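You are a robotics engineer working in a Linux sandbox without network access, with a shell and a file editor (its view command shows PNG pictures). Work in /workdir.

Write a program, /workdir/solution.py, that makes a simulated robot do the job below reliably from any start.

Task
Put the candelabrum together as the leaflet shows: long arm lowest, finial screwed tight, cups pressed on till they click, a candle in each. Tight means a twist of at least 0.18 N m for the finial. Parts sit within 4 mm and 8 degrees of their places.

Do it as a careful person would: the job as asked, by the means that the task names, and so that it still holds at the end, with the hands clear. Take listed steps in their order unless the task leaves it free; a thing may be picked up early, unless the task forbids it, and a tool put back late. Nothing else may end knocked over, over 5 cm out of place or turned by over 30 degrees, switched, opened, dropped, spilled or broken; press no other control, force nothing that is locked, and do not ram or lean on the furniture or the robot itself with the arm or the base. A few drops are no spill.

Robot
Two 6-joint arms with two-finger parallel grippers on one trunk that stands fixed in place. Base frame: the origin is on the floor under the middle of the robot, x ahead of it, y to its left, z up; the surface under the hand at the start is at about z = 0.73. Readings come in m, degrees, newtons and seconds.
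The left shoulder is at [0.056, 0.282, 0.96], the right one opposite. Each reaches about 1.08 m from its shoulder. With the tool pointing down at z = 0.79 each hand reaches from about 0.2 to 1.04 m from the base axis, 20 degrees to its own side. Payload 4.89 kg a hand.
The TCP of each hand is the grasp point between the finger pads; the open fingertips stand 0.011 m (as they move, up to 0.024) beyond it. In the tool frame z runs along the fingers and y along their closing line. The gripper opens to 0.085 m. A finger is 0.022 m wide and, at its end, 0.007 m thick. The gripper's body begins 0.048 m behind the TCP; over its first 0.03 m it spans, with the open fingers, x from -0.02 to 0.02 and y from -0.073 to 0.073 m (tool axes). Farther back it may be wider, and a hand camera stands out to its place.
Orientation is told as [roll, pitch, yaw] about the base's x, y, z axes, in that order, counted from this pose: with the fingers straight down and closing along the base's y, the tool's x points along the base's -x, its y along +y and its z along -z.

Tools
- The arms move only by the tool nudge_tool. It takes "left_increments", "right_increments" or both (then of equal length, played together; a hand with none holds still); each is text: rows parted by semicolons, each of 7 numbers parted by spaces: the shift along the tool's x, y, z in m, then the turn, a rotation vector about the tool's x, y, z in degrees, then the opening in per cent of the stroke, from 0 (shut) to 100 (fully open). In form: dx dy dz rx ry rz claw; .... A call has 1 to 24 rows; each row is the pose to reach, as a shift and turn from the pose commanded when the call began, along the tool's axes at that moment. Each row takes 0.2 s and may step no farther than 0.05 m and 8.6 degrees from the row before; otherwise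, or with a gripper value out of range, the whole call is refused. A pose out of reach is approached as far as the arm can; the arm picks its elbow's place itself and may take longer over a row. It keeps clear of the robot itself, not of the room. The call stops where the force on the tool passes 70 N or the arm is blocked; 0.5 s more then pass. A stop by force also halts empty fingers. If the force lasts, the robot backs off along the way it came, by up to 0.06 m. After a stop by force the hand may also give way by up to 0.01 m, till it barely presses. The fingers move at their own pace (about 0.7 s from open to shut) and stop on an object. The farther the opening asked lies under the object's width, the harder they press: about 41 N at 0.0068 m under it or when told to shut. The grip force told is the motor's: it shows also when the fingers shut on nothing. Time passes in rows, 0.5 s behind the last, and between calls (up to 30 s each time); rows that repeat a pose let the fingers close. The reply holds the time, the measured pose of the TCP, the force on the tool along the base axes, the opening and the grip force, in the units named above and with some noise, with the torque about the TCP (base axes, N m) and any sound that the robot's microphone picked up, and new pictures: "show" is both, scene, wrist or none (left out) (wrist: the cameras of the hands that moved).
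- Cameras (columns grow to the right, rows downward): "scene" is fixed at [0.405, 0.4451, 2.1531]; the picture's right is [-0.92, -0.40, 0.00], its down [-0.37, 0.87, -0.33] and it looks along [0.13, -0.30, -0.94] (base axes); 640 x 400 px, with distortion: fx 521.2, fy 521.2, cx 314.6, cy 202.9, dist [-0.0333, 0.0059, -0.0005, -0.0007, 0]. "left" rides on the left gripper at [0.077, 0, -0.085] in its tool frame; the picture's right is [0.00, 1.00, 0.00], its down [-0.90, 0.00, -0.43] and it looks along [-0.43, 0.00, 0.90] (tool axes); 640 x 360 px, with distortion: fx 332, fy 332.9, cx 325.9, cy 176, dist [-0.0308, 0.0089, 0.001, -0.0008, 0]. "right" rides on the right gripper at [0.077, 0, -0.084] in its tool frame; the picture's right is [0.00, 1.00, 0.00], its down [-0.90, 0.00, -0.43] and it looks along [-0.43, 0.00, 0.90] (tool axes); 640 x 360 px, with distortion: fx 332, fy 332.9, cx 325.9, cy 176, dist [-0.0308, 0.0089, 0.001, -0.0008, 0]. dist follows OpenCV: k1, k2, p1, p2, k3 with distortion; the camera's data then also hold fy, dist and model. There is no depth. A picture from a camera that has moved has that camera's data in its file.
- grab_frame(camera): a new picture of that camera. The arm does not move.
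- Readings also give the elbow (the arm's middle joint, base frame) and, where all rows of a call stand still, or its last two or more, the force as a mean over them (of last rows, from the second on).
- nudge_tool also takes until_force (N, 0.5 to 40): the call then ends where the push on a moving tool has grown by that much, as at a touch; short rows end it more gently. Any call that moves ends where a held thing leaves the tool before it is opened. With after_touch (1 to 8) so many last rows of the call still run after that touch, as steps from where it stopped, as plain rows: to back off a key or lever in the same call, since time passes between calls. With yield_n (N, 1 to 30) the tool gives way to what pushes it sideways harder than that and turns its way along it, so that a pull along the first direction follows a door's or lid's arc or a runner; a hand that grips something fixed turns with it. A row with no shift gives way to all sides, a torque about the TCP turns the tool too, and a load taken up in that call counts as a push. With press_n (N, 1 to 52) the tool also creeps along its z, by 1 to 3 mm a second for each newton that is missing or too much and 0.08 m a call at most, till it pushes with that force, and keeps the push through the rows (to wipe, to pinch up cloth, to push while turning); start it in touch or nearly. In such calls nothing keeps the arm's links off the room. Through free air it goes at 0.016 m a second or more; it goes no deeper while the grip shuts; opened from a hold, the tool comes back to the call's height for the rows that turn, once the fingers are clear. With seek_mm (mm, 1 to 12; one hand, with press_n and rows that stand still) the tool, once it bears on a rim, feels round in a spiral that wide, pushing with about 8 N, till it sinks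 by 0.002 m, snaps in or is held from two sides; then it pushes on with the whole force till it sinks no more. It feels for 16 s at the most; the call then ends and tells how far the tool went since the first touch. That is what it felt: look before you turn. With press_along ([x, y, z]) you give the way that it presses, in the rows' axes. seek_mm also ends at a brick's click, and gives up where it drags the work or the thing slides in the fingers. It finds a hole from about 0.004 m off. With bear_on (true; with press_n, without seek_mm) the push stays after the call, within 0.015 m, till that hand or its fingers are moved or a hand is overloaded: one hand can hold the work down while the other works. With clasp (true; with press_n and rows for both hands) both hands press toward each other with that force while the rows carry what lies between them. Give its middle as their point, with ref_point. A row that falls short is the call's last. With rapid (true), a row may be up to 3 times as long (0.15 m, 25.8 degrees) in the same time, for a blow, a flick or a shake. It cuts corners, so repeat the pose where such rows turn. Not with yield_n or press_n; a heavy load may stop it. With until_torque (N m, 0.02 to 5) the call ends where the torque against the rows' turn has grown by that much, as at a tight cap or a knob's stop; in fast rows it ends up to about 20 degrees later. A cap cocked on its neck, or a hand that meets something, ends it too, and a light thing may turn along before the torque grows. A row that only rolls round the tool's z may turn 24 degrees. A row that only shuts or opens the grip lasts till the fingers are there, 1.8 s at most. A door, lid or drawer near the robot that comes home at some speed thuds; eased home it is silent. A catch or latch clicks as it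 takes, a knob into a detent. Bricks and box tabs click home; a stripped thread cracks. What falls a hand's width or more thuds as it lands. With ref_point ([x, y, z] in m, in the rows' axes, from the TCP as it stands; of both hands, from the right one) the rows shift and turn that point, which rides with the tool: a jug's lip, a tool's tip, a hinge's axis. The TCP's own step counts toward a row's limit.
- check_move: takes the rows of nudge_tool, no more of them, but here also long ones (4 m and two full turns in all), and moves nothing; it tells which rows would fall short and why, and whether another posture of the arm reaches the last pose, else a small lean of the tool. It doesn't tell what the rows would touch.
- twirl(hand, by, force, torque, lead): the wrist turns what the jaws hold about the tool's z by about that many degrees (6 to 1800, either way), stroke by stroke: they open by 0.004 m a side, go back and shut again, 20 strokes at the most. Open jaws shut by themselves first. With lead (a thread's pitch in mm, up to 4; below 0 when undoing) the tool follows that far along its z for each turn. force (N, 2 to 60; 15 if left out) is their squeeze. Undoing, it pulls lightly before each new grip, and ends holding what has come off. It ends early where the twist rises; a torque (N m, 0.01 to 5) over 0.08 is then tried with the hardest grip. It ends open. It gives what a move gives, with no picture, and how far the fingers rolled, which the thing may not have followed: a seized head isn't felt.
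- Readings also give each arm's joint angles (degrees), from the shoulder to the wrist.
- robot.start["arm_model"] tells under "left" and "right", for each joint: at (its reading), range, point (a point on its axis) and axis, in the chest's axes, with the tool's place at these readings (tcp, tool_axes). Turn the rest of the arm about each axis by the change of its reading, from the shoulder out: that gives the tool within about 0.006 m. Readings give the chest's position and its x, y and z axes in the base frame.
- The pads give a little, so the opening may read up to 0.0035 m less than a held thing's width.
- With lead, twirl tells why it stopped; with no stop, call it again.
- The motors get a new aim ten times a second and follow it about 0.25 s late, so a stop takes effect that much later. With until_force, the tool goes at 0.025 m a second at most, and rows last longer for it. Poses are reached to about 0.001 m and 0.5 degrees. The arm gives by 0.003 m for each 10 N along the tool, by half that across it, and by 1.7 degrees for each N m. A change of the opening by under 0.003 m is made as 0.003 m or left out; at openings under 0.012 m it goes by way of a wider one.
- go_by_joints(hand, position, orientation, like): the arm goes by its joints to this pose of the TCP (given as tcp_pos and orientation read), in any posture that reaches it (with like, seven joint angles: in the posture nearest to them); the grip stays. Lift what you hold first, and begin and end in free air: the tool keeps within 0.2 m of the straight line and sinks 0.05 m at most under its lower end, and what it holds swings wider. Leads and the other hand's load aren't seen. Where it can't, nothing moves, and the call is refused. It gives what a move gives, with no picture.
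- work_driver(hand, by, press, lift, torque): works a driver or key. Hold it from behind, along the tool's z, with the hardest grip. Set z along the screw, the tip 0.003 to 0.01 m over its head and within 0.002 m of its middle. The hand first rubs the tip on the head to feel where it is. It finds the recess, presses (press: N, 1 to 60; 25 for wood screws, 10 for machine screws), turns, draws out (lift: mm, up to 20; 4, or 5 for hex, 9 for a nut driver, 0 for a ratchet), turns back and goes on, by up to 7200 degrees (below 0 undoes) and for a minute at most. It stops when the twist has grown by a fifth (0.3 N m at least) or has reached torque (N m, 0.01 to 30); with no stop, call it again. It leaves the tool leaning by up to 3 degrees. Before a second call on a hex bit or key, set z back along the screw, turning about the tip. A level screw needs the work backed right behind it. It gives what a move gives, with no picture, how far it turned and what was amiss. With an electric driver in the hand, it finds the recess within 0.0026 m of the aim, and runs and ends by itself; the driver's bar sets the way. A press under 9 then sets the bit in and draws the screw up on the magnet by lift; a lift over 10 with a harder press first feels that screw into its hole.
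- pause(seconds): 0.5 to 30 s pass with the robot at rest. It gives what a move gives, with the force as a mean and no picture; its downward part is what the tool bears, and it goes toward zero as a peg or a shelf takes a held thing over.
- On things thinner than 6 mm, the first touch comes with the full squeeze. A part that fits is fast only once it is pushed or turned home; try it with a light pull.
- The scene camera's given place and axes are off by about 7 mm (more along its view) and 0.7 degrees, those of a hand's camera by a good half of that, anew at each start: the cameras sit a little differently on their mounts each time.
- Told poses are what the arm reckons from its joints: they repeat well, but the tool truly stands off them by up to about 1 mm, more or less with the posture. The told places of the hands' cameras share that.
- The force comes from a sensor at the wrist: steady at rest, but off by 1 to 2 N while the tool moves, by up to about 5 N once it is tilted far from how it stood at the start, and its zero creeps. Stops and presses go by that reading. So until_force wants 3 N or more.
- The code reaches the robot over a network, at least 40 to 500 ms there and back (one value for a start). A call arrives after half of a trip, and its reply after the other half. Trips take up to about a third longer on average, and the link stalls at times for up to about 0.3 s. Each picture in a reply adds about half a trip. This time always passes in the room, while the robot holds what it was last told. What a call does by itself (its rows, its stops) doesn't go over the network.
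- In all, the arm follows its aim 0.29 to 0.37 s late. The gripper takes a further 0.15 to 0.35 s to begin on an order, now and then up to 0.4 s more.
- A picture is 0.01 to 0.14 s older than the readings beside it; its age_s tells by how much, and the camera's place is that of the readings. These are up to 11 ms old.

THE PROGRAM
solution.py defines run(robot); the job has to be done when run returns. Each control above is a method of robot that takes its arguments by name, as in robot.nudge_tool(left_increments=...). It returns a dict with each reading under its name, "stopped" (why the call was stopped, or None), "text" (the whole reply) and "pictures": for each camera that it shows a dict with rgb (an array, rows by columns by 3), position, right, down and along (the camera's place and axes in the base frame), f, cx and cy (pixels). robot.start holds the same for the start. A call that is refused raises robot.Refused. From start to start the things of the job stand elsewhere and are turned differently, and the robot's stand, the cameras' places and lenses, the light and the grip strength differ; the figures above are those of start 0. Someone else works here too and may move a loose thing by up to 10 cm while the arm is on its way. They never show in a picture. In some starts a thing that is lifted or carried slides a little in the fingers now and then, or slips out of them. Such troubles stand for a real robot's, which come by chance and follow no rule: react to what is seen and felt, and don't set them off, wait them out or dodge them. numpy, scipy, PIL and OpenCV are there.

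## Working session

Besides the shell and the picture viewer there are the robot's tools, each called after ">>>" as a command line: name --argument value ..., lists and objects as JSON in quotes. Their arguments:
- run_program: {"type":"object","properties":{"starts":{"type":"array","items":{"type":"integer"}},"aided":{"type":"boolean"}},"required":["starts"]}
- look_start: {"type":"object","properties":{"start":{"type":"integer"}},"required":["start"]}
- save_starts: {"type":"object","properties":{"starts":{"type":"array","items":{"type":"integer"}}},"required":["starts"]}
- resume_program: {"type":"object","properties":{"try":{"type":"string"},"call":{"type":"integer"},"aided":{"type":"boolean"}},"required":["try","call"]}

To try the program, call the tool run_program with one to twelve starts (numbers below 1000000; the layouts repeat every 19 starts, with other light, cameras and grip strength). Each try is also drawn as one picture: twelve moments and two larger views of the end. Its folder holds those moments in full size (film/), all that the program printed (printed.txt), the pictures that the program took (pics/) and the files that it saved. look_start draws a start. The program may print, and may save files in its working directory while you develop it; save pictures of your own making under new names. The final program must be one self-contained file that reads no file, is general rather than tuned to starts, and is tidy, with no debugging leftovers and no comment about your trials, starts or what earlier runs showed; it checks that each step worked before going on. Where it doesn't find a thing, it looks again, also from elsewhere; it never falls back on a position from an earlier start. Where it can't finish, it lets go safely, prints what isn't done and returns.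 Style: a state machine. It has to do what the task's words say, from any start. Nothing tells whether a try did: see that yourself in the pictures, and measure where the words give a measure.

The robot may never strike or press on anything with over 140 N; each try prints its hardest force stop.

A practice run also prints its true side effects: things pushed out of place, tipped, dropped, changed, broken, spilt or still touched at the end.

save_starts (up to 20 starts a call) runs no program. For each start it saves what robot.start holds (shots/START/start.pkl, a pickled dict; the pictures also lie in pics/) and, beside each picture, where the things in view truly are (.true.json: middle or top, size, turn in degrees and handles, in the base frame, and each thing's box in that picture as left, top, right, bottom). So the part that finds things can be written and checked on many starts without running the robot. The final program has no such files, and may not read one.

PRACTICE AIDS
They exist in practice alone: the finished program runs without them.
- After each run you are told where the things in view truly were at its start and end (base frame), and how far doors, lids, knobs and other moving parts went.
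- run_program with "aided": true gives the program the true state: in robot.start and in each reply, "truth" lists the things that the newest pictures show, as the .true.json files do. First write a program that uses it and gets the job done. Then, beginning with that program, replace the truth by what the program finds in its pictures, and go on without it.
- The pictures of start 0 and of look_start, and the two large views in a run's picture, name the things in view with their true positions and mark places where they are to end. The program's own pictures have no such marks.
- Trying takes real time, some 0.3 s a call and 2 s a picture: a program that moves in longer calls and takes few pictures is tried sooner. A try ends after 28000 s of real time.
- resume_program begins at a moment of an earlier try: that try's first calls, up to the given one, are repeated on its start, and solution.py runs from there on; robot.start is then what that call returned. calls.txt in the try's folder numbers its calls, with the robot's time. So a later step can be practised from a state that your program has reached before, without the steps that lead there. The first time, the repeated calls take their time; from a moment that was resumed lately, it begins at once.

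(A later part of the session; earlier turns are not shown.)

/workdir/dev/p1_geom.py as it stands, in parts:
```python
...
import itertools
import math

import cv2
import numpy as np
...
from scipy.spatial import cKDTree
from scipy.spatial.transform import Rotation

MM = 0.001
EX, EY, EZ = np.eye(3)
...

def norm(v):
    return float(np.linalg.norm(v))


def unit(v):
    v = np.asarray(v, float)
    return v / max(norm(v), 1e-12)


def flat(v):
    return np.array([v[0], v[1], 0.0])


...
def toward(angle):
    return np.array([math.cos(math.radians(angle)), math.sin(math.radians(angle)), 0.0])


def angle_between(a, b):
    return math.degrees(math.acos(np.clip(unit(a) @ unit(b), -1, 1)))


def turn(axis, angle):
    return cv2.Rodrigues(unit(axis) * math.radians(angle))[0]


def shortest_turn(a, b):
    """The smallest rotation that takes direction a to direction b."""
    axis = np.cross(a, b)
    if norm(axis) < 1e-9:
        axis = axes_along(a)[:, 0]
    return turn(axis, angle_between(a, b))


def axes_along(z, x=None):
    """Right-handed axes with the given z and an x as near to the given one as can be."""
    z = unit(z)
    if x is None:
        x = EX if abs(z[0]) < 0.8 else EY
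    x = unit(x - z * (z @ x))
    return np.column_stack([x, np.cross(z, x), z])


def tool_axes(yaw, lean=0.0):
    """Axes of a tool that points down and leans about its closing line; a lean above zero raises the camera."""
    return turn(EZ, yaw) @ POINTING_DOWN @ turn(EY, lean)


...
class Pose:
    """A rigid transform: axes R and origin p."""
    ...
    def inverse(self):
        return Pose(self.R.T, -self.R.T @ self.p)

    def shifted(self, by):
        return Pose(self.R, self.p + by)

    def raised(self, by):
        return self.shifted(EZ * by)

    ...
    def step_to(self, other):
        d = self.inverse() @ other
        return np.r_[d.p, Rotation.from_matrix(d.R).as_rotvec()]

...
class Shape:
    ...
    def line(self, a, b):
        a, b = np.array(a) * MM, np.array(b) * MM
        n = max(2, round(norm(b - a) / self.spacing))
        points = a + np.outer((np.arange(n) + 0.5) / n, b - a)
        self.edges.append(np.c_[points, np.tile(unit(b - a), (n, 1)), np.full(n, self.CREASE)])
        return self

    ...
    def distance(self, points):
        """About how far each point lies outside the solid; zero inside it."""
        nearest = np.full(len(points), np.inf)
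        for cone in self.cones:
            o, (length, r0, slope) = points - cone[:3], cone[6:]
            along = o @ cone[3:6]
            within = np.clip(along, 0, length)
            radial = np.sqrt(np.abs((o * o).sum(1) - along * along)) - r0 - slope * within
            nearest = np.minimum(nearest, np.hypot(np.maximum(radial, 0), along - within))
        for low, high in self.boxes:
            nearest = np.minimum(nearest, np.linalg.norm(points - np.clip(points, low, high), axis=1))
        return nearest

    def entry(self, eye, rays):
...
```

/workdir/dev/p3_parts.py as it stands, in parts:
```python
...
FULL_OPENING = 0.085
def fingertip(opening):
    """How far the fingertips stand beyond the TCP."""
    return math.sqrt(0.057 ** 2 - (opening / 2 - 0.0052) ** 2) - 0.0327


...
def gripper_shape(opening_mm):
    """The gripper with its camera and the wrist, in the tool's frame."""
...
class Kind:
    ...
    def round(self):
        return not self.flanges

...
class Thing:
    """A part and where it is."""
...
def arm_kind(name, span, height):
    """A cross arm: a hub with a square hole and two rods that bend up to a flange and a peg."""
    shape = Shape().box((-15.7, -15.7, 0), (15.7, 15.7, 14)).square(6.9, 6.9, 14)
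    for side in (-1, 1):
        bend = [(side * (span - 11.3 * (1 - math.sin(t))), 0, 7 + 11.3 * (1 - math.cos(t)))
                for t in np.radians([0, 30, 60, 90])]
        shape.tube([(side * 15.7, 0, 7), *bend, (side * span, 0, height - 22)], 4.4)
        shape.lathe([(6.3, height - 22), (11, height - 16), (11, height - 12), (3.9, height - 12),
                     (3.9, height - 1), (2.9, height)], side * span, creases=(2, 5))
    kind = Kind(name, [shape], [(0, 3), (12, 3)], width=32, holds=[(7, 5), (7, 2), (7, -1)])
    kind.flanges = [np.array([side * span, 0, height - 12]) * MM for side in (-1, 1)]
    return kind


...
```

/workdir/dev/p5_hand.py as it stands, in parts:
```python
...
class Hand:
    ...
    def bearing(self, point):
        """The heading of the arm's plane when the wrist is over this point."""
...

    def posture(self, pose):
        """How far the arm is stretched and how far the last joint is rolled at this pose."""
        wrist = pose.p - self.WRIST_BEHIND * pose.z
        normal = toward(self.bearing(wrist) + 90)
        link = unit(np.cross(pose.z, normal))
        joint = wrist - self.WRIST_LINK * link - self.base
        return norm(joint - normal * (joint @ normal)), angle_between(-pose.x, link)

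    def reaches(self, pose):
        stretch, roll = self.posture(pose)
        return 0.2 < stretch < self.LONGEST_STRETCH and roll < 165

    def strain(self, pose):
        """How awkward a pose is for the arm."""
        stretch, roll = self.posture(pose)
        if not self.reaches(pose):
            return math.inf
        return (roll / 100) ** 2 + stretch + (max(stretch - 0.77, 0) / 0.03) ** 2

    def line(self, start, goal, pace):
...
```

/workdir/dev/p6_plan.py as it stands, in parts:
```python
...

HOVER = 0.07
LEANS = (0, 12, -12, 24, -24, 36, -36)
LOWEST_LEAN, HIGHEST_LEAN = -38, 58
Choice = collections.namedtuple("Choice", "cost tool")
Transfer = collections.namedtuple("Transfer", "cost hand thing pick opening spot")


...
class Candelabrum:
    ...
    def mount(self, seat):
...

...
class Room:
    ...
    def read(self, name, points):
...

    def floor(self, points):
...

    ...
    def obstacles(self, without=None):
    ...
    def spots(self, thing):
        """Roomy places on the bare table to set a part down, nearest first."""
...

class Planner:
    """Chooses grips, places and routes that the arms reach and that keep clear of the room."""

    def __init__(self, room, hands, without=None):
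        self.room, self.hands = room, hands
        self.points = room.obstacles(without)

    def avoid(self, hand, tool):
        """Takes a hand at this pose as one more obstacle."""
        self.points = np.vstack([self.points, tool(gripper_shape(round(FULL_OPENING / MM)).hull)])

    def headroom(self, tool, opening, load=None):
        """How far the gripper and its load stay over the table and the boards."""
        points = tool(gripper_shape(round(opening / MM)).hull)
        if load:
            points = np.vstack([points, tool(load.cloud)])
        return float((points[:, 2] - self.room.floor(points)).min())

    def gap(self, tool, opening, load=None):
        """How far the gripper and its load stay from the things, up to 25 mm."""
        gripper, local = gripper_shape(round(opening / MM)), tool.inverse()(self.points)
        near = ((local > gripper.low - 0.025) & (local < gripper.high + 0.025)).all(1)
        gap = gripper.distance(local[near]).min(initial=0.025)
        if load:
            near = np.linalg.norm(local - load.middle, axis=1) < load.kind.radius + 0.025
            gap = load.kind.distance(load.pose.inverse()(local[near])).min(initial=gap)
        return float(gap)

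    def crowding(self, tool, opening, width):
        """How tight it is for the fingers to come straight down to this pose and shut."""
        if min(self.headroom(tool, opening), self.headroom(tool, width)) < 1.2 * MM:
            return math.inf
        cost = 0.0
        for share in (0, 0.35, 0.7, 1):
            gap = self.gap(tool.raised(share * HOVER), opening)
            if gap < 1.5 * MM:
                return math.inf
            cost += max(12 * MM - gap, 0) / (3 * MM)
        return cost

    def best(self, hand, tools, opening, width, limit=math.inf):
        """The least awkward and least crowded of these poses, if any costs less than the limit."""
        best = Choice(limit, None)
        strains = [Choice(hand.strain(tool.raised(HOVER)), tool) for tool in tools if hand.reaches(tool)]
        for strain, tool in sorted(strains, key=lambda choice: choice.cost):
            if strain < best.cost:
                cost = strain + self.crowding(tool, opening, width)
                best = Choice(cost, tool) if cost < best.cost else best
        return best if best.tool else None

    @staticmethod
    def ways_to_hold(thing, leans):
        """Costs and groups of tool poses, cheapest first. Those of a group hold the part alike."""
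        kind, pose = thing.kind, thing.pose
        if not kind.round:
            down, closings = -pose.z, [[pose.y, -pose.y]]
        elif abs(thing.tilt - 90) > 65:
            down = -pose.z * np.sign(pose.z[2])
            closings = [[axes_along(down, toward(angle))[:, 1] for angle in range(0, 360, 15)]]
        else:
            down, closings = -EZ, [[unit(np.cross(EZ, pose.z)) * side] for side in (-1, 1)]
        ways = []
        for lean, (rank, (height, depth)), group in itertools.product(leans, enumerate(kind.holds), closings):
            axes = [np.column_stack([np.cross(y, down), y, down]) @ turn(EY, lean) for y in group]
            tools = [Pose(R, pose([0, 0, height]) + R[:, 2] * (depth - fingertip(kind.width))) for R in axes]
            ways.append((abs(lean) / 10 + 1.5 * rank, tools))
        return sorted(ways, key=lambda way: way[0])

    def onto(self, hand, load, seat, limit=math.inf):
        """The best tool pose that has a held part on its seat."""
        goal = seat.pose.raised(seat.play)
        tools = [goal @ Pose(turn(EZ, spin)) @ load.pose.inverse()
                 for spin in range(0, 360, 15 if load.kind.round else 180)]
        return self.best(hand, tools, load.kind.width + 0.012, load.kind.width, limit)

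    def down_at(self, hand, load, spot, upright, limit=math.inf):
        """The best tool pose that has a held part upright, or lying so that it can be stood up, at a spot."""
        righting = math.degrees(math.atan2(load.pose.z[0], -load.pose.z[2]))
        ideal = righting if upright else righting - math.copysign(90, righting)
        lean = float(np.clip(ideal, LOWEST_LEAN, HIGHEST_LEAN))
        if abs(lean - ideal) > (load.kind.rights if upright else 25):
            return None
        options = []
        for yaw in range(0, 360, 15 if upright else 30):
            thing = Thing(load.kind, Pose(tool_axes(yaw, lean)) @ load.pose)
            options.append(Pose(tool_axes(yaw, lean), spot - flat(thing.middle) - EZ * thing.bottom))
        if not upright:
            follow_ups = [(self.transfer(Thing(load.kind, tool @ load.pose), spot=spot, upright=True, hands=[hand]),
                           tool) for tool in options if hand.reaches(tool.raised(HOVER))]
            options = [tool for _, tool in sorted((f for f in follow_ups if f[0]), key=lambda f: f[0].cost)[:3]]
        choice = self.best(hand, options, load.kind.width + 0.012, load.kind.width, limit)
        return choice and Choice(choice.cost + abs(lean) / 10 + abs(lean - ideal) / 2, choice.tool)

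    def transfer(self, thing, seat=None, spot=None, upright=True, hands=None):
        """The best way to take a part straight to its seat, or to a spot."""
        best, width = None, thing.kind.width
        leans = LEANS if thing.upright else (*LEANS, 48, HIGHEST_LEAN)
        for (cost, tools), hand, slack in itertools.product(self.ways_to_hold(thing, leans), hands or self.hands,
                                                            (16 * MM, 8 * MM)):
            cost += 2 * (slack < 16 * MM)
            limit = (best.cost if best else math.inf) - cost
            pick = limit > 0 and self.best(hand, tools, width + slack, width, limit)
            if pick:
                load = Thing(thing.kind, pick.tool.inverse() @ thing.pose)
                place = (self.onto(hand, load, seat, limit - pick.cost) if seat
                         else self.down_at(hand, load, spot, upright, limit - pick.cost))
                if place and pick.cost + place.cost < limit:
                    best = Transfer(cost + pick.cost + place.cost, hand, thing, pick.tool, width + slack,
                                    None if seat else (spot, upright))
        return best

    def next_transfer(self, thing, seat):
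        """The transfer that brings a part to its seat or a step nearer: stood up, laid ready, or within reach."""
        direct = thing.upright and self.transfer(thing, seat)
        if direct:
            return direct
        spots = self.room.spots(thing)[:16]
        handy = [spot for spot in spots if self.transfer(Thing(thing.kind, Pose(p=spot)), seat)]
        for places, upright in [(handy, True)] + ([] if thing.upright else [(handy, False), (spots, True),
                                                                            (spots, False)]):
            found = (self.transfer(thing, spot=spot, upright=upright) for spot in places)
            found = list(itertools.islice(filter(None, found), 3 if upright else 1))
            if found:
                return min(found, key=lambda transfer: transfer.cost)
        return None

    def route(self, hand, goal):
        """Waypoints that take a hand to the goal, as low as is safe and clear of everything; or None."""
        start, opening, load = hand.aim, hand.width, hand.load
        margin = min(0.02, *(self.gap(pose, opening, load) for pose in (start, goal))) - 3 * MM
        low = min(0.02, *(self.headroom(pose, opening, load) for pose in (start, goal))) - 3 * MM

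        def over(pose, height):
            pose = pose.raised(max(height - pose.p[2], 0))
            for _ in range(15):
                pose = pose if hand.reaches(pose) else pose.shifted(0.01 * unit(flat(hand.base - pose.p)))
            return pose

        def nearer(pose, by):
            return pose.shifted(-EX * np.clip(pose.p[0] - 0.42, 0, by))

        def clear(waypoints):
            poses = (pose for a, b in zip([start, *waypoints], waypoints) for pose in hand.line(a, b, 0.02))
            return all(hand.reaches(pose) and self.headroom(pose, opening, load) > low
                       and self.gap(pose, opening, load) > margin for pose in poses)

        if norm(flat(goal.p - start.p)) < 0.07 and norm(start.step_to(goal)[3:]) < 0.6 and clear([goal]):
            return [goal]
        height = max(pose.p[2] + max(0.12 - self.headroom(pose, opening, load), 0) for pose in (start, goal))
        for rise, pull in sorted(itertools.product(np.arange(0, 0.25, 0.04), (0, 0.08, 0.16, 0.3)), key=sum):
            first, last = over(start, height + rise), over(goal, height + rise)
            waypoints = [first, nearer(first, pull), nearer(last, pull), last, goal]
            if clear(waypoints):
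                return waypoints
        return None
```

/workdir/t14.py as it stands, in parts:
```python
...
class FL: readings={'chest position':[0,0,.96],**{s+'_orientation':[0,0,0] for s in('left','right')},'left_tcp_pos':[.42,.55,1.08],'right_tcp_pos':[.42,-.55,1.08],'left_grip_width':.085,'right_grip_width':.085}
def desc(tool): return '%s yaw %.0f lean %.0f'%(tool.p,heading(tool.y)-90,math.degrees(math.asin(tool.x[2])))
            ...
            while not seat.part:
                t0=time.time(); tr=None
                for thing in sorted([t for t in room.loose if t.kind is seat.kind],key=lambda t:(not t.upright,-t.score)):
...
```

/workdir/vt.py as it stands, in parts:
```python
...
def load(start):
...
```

```bash
cd /workdir && python3 - <<'E'
p='dev/p5_hand.py'; s=open(p).read()
i=s.index('    def posture(self, pose):'); j=s.index('    def reaches(self, pose):')
s=s[:i]+'''    def joints(self, pose):
        """Where the two joints between forearm and hand lie at this pose, the forearm's first."""
        wrist = pose.p - self.WRIST_BEHIND * pose.z
        normal = toward(self.bearing(wrist) + 90)
        joint = wrist - self.WRIST_LINK * unit(cross(pose.z, normal))
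        return np.array([joint + self.sign * self.WRIST_ASIDE * normal, joint])

    def posture(self, pose):
        """How far the arm is stretched and how far the last joint is rolled at this pose."""
        forearm, joint = self.joints(pose)
        return norm(forearm - self.base), angle_between(pose.x, joint - pose.p + self.WRIST_BEHIND * pose.z)

'''+s[j:]
s=s.replace('''        stretch, roll = self.posture(pose)
        if not self.reaches(pose):
            return math.inf
''','''        if not self.reaches(pose):
            return math.inf
        stretch, roll = self.posture(pose)
''')
open(p,'w').write(s)

p='dev/p1_geom.py'; s=open(p).read()
s=s.replace('''def norm(v):
    return float(np.linalg.norm(v))
''','''def norm(v):
    return math.hypot(*v)


def cross(a, b):
    return np.array([a[1] * b[2] - a[2] * b[1], a[2] * b[0] - a[0] * b[2], a[0] * b[1] - a[1] * b[0]])
''')
s=s.replace("math.acos(np.clip(unit(a) @ unit(b), -1, 1))","math.atan2(norm(cross(a, b)), np.dot(a, b))")
s=s.replace("axis = np.cross(a, b)","axis = cross(a, b)").replace("np.cross(z, x)","cross(z, x)")
i=s.index('        for low, high in self.boxes:\n            nearest = np.minimum(nearest, np.linalg.norm(points - np.clip')
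j=s.index('        return nearest',i)
s=s[:i]+'''        for low, high in self.boxes:
            outside = np.maximum(np.abs(points - (low + high) / 2) - (high - low) / 2, 0)
            nearest = np.minimum(nearest, np.sqrt(np.einsum("ij,ij->i", outside, outside)))
'''+s[j:]
open(p,'w').write(s)

p='dev/p3_parts.py'; s=open(p).read()
s=s.replace("holds=[(7, 5), (7, 2), (7, -1)]","holds=[(7, 5), (7, 2), (7, -1), (7, -3)]")
open(p,'w').write(s)

p='dev/p6_plan.py'; s=open(p).read()
i=s.index('class Planner:')
s=s[:i]+'''class Planner:
    """Chooses grips, places and routes that the arms reach and that keep clear of the room."""

    JOINT_RADIUS = 0.075

    def __init__(self, room, hands, without=None):
        self.room, self.hands = room, hands
        self.points = room.obstacles(without)

    def avoid(self, tool):
        """Takes the other hand, at this pose, as one more obstacle."""
        self.points = np.vstack([self.points, tool(gripper_shape(round(FULL_OPENING / MM)).hull)])

    def headroom(self, hand, tool, opening, load=None):
        """How far the hand and its load stay over the table and the boards, with more to spare farther back."""
        hull = gripper_shape(round(opening / MM)).hull
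        points = [tool(hull) + np.outer(0.05 * np.minimum(hull[:, 2], 0), EZ),
                  hand.joints(tool) - self.JOINT_RADIUS * EZ]
        points = np.vstack(points + ([tool(load.cloud)] if load else []))
        return float((points[:, 2] - self.room.floor(points)).min())

    def gap(self, hand, tool, opening, load=None):
        """How far the hand and its load stay from the things, up to 25 mm."""
        gripper, local = gripper_shape(round(opening / MM)), tool.inverse()(self.points)
        near = ((local > gripper.low - 0.025) & (local < gripper.high + 0.025)).all(1)
        gap = gripper.distance(local[near]).min(initial=0.025)
        gap = min(gap, cdist(hand.joints(tool), self.points).min(initial=1) - self.JOINT_RADIUS)
        if load:
            near = cdist([load.middle], local)[0] < load.kind.radius + 0.025
            gap = load.kind.distance(load.pose.inverse()(local[near])).min(initial=gap)
        return float(gap)

    def crowding(self, hand, tool, opening, width):
        """How tight it is for the fingers to come straight down to this pose and shut."""
        if min(self.headroom(hand, tool, opening), self.headroom(hand, tool, width)) < 1.2 * MM:
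            return math.inf
        cost = 0.0
        for share in (0, 0.35, 0.7, 1):
            gap = self.gap(hand, tool.raised(share * HOVER), opening)
            if gap < 1.5 * MM:
                return math.inf
            cost += max(14 * MM - gap, 0) / (3 * MM)
        return cost

    def best(self, hand, tools, opening, width, limit=math.inf):
        """The least awkward and least crowded of these poses, if any costs less than the limit."""
        best = Choice(limit, None)
        strains = [Choice(hand.strain(tool.raised(HOVER)), tool) for tool in tools]
        for strain, tool in sorted(strains, key=cost_of):
            if strain < best.cost and hand.reaches(tool):
                best = min(best, Choice(strain + self.crowding(hand, tool, opening, width), tool), key=cost_of)
        return best if best.tool else None

    @staticmethod
    def ways_to_hold(thing, leans):
        """Choices of groups of tool poses, cheapest first. Those of a group hold the part alike."""
        kind, pose = thing.kind, thing.pose
        if not kind.round:
            down, closings = -pose.z, [[pose.y, -pose.y]]
        elif abs(thing.tilt - 90) > 65:
            down = -pose.z * np.sign(pose.z[2])
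            closings = [[unit(cross(down, toward(angle))) for angle in range(0, 360, 15)]]
        else:
            down, closings = -EZ, [[unit(cross(EZ, pose.z)) * side] for side in (-1, 1)]
        ways = []
        for lean, group in itertools.product(leans, closings):
            axes = [np.column_stack([cross(y, down), y, down]) @ turn(EY, lean) for y in group]
            for rank, (height, depth) in enumerate(kind.holds):
                tools = [Pose(R, pose([0, 0, height]) + R[:, 2] * (depth - fingertip(kind.width))) for R in axes]
                ways.append(Choice(abs(lean) / 10 + 1.5 * rank, tools))
        return sorted(ways, key=cost_of)

    def place(self, hand, load, goal, limit=math.inf):
        """The best tool pose that has a held part on a seat or a spot."""
        kind, cost = load.kind, 0.0
        if isinstance(goal, Seat):
            tools = [goal.pose.raised(goal.play) @ Pose(turn(EZ, spin)) @ load.pose.inverse()
                     for spin in range(0, 360, 15 if kind.round else 180)]
        else:
            ideal = math.degrees(math.atan2(load.pose.z[0], -load.pose.z[2]))
            if goal.heading is None:
                yaws, spare = range(0, 360, 15), kind.rights
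            else:
                yaws, spare = [goal.heading + 180 * (ideal > 0)], 25
                ideal -= math.copysign(90, ideal)
            lean = min(max(ideal, LOWEST_LEAN), HIGHEST_LEAN)
            if abs(lean - ideal) > spare:
                return None
            cost = abs(lean) / 10 + abs(lean - ideal) / 2
            resting = Thing(kind, Pose(tool_axes(0, lean)) @ load.pose)
            tool = Pose(tool_axes(0, lean), -flat(resting.middle) - EZ * resting.bottom)
            tools = [Pose(turn(EZ, yaw), goal.point) @ tool for yaw in yaws]
        choice = self.best(hand, tools, kind.width + RELEASE_SLACK, kind.width, limit - cost)
        return choice and Choice(choice.cost + cost, choice.tool)

    def transfer(self, thing, goal):
        """The best way to take a part straight to a seat or a spot; or None."""
        best, width = Transfer(math.inf, *[None] * 5), thing.kind.width
        leans = LEANS if thing.upright else (*LEANS, 48, HIGHEST_LEAN)
        for (cost, tools), hand in itertools.product(self.ways_to_hold(thing, leans), self.hands):
            if cost >= best.cost:
                break
            if not any(hand.reaches(tool.raised(HOVER)) for tool in tools):
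                continue
            place = self.place(hand, Thing(thing.kind, tools[0].inverse() @ thing.pose), goal, best.cost - cost)
            for slack, extra in ((16 * MM, 0), (8 * MM, 2)) if place else ():
                so_far = cost + place.cost + extra
                pick = self.best(hand, tools, width + slack, width, best.cost - so_far)
                if pick:
                    best = Transfer(so_far + pick.cost, hand, thing, pick.tool, width + slack, goal)
        return best if best.hand else None

    def staging(self, thing, seat):
        """A transfer that brings a part nearer to its seat: it is stood up, put within reach or laid ready."""
        kind, options, further = thing.kind, [], []
        for point in self.room.spots(thing):
            onward = self.transfer(Thing(kind, Pose(p=point)), seat)
            further.append((onward.cost if onward else 12, point))
            stand = (onward or not thing.upright) and self.transfer(thing, Spot(point, None))
            if stand:
                options.append(stand._replace(cost=stand.cost + further[-1][0]))
            if len(options) > 3:
                break
        if not thing.upright and kind.round and min(map(cost_of, options), default=math.inf) > 18:
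            for cost, point in further:
                lays = self.layings(thing, point)
                options += [lay._replace(cost=lay.cost + cost + 4) for lay in lays]
                if lays and sum(option.goal.heading is not None for option in options) > 2:
                    break
        return min(options, key=cost_of, default=None)

    def layings(self, thing, point):
        """The best transfer, if any, that lays a part at a point so that it can be stood up there."""
        ready = []
        for angle in range(0, 360, 30):
            lying = Thing(thing.kind, Pose(turn(EZ, angle) @ turn(EY, 90)))
            lying.pose = lying.pose.shifted(point - flat(lying.middle) - EZ * lying.bottom)
            stand = self.transfer(lying, Spot(point, None))
            if stand:
                ready.append((stand.cost, angle))
        for cost, angle in sorted(ready):
            lay = self.transfer(thing, Spot(point, angle))
            if lay:
                return [lay._replace(cost=lay.cost + cost)]
        return []

    def route(self, hand, goal):
        """Waypoints that take a hand to the goal, as low as is safe and clear of everything; or None."""
        start, held = hand.aim, (hand.width, hand.load)
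        least_gap = min(0.02, *(self.gap(hand, pose, *held) for pose in (start, goal))) - 3 * MM
        least_headroom = min(0.02, *(self.headroom(hand, pose, *held) for pose in (start, goal))) - 3 * MM

        def over(pose, height):
            pose = pose.raised(height - pose.p[2])
            for _ in range(15):
                pose = pose if hand.reaches(pose) else pose.shifted(0.01 * unit(flat(hand.base - pose.p)))
            return pose

        def nearer(pose, by):
            return pose.shifted(-EX * np.clip(pose.p[0] - 0.42, 0, by))

        def clear(waypoints):
            poses = (pose for a, b in zip([start, *waypoints], waypoints) for pose in hand.line(a, b, 0.02))
            return all((hand.reaches(pose) or norm(pose.p - start.p) < 0.03)
                       and self.headroom(hand, pose, *held) > least_headroom
                       and self.gap(hand, pose, *held) > least_gap for pose in poses)

        if norm(flat(goal.p - start.p)) < 0.07 and norm(start.step_to(goal)[3:]) < 0.6 and clear([goal]):
            return [goal]
        height = max(pose.p[2] + max(0.12 - self.headroom(hand, pose, *held), 0) for pose in (start, goal))
        for rise, pull in sorted(itertools.product(np.arange(0, 0.25, 0.04), (0, 0.08, 0.16, 0.3)), key=sum):
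            first, last = over(start, height + rise), over(goal, height + rise)
            waypoints = [first, nearer(first, pull), nearer(last, pull), last, goal]
            if clear(waypoints):
                return waypoints
        return None
'''
s=s.replace('''Transfer = collections.namedtuple("Transfer", "cost hand thing pick opening spot")
''','''Spot = collections.namedtuple("Spot", "point heading")
Transfer = collections.namedtuple("Transfer", "cost hand thing pick opening goal")
cost_of = operator.attrgetter("cost")
''').replace("HOVER = 0.07\n","HOVER, RELEASE_SLACK = 0.07, 0.012\n")
open(p,'w').write(s)
p='dev/p1_geom.py'; s=open(p).read()
s=s.replace("import math\n","import math\nimport operator\n").replace("from scipy.spatial.transform","from scipy.spatial.distance import cdist\nfrom scipy.spatial.transform"); open(p,'w').write(s)
p='t14.py'; s=open(p).read()
i=s.index("                t0=time.time(); tr=None"); 
s=s[:i]+'''                t0=time.time(); things=sorted([t for t in room.loose if t.kind is seat.kind],key=lambda t:(not t.upright,-t.score))
                tr=min(filter(None,(Planner(room,hands,t).transfer(t,seat) for t in things if t.upright)),key=cost_of,default=None) or next(filter(None,(Planner(room,hands,t).staging(t,seat) for t in things)),None)
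                if not tr: print('NO PLAN',seat.kind.name,[(t.middle,t.tilt) for t in things]); C.mount(seat); break
                thing=tr.thing; P=Planner(room,hands,thing); spot=tr.goal if tr.goal is not seat else None
                h=tr.hand; load=Thing(thing.kind,tr.pick.inverse()@thing.pose)
                place=P.place(h,load,tr.goal)
                h.load=None; FL.readings[h.side+'_grip_width']=tr.opening; r1=Planner(room,hands).route(h,tr.pick.raised(HOVER))
                h.aim=tr.pick.raised(HOVER); h.load=load; FL.readings[h.side+'_grip_width']=thing.kind.width; r2=P.route(h,place.tool.raised(HOVER)); h.aim=place.tool.raised(HOVER)
                if verbose and (spot or tr.cost>4): print(seat.kind.name,'tilt %.0f'%thing.tilt,h.side,'cost %.1f'%tr.cost,desc(tr.pick),'->',spot and spot.heading,desc(place.tool),'%.1fs'%(time.time()-t0))
                line.append('%s%s%s:%.0f%s'%(seat.kind.name[:2],h.side[0].upper(),'' if not spot else 'lu'[spot.heading is None],tr.cost,'' if r1 and r2 else ' NOROUTE%d%d'%(not r1,not r2)))
                if spot:
                    thing.pose=place.tool@load.pose
                    if spot.heading is None: thing.pose=Pose(p=spot.point)
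                else: room.loose.remove(thing); C.mount(seat)
    print(s,'%.0fs'%(time.time()-T0),' '.join(line))
'''
open(p,'w').write(s)
E
export OMP_NUM_THREADS=1; timeout 550 python3 t14.py 100 -v
```

```text
long arm tilt 4 left cost 8.8 [0.903 0.116 0.763] yaw -76 lean -9 -> None [ 0.753 -0.055  0.832] yaw -63 lean -12 0.2s
short arm tilt 0 left cost 4.6 [0.774 0.178 0.763] yaw 70 lean 0 -> None [ 0.755 -0.06   0.839] yaw 27 lean -0 0.1s
finial tilt 85 left cost 45.8 [ 0.681 -0.294  0.764] yaw -177 lean 48 -> 270 [ 0.62  -0.082  0.758] yaw 90 lean 43 35.3s
finial tilt 90 right cost 15.0 [ 0.62  -0.112  0.754] yaw -90 lean 58 -> None [ 0.63  -0.163  0.762] yaw 15 lean -32 2.8s
cup tilt 90 right cost 19.8 [ 0.933 -0.298  0.756] yaw 36 lean 0 -> 270 [ 0.82  -0.55   0.756] yaw -90 lean 0 5.0s
cup tilt 90 right cost 13.5 [ 0.82  -0.564  0.753] yaw -90 lean 58 -> None [ 0.732 -0.538  0.772] yaw -15 lean -32 0.5s
cup tilt 89 right cost 14.8 [ 0.695 -0.263  0.764] yaw -105 lean 48 -> None [ 0.651 -0.182  0.772] yaw 15 lean -38 0.6s
cup tilt 74 right cost 12.2 [ 0.899 -0.491  0.76 ] yaw 45 lean -36 -> None [ 0.767 -0.547  0.771] yaw -45 lean 38 0.7s
cup tilt 88 right cost 15.8 [ 0.808 -0.293  0.766] yaw -134 lean -36 -> None [ 0.723 -0.553  0.768] yaw -75 lean 52 0.4s
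100 48s loL:9 shL:5 fiLl:46 fiRu:15 fiR:1 drR:2 drR:2 drL:1 drL:1 cuRl:20 cuRu:13 cuR:2 cuRu:15 cuR:1 cuRu:12 cuR:1 cuRu:16 cuR:1 caR:2 caR:1 caR:1 caR:1
```

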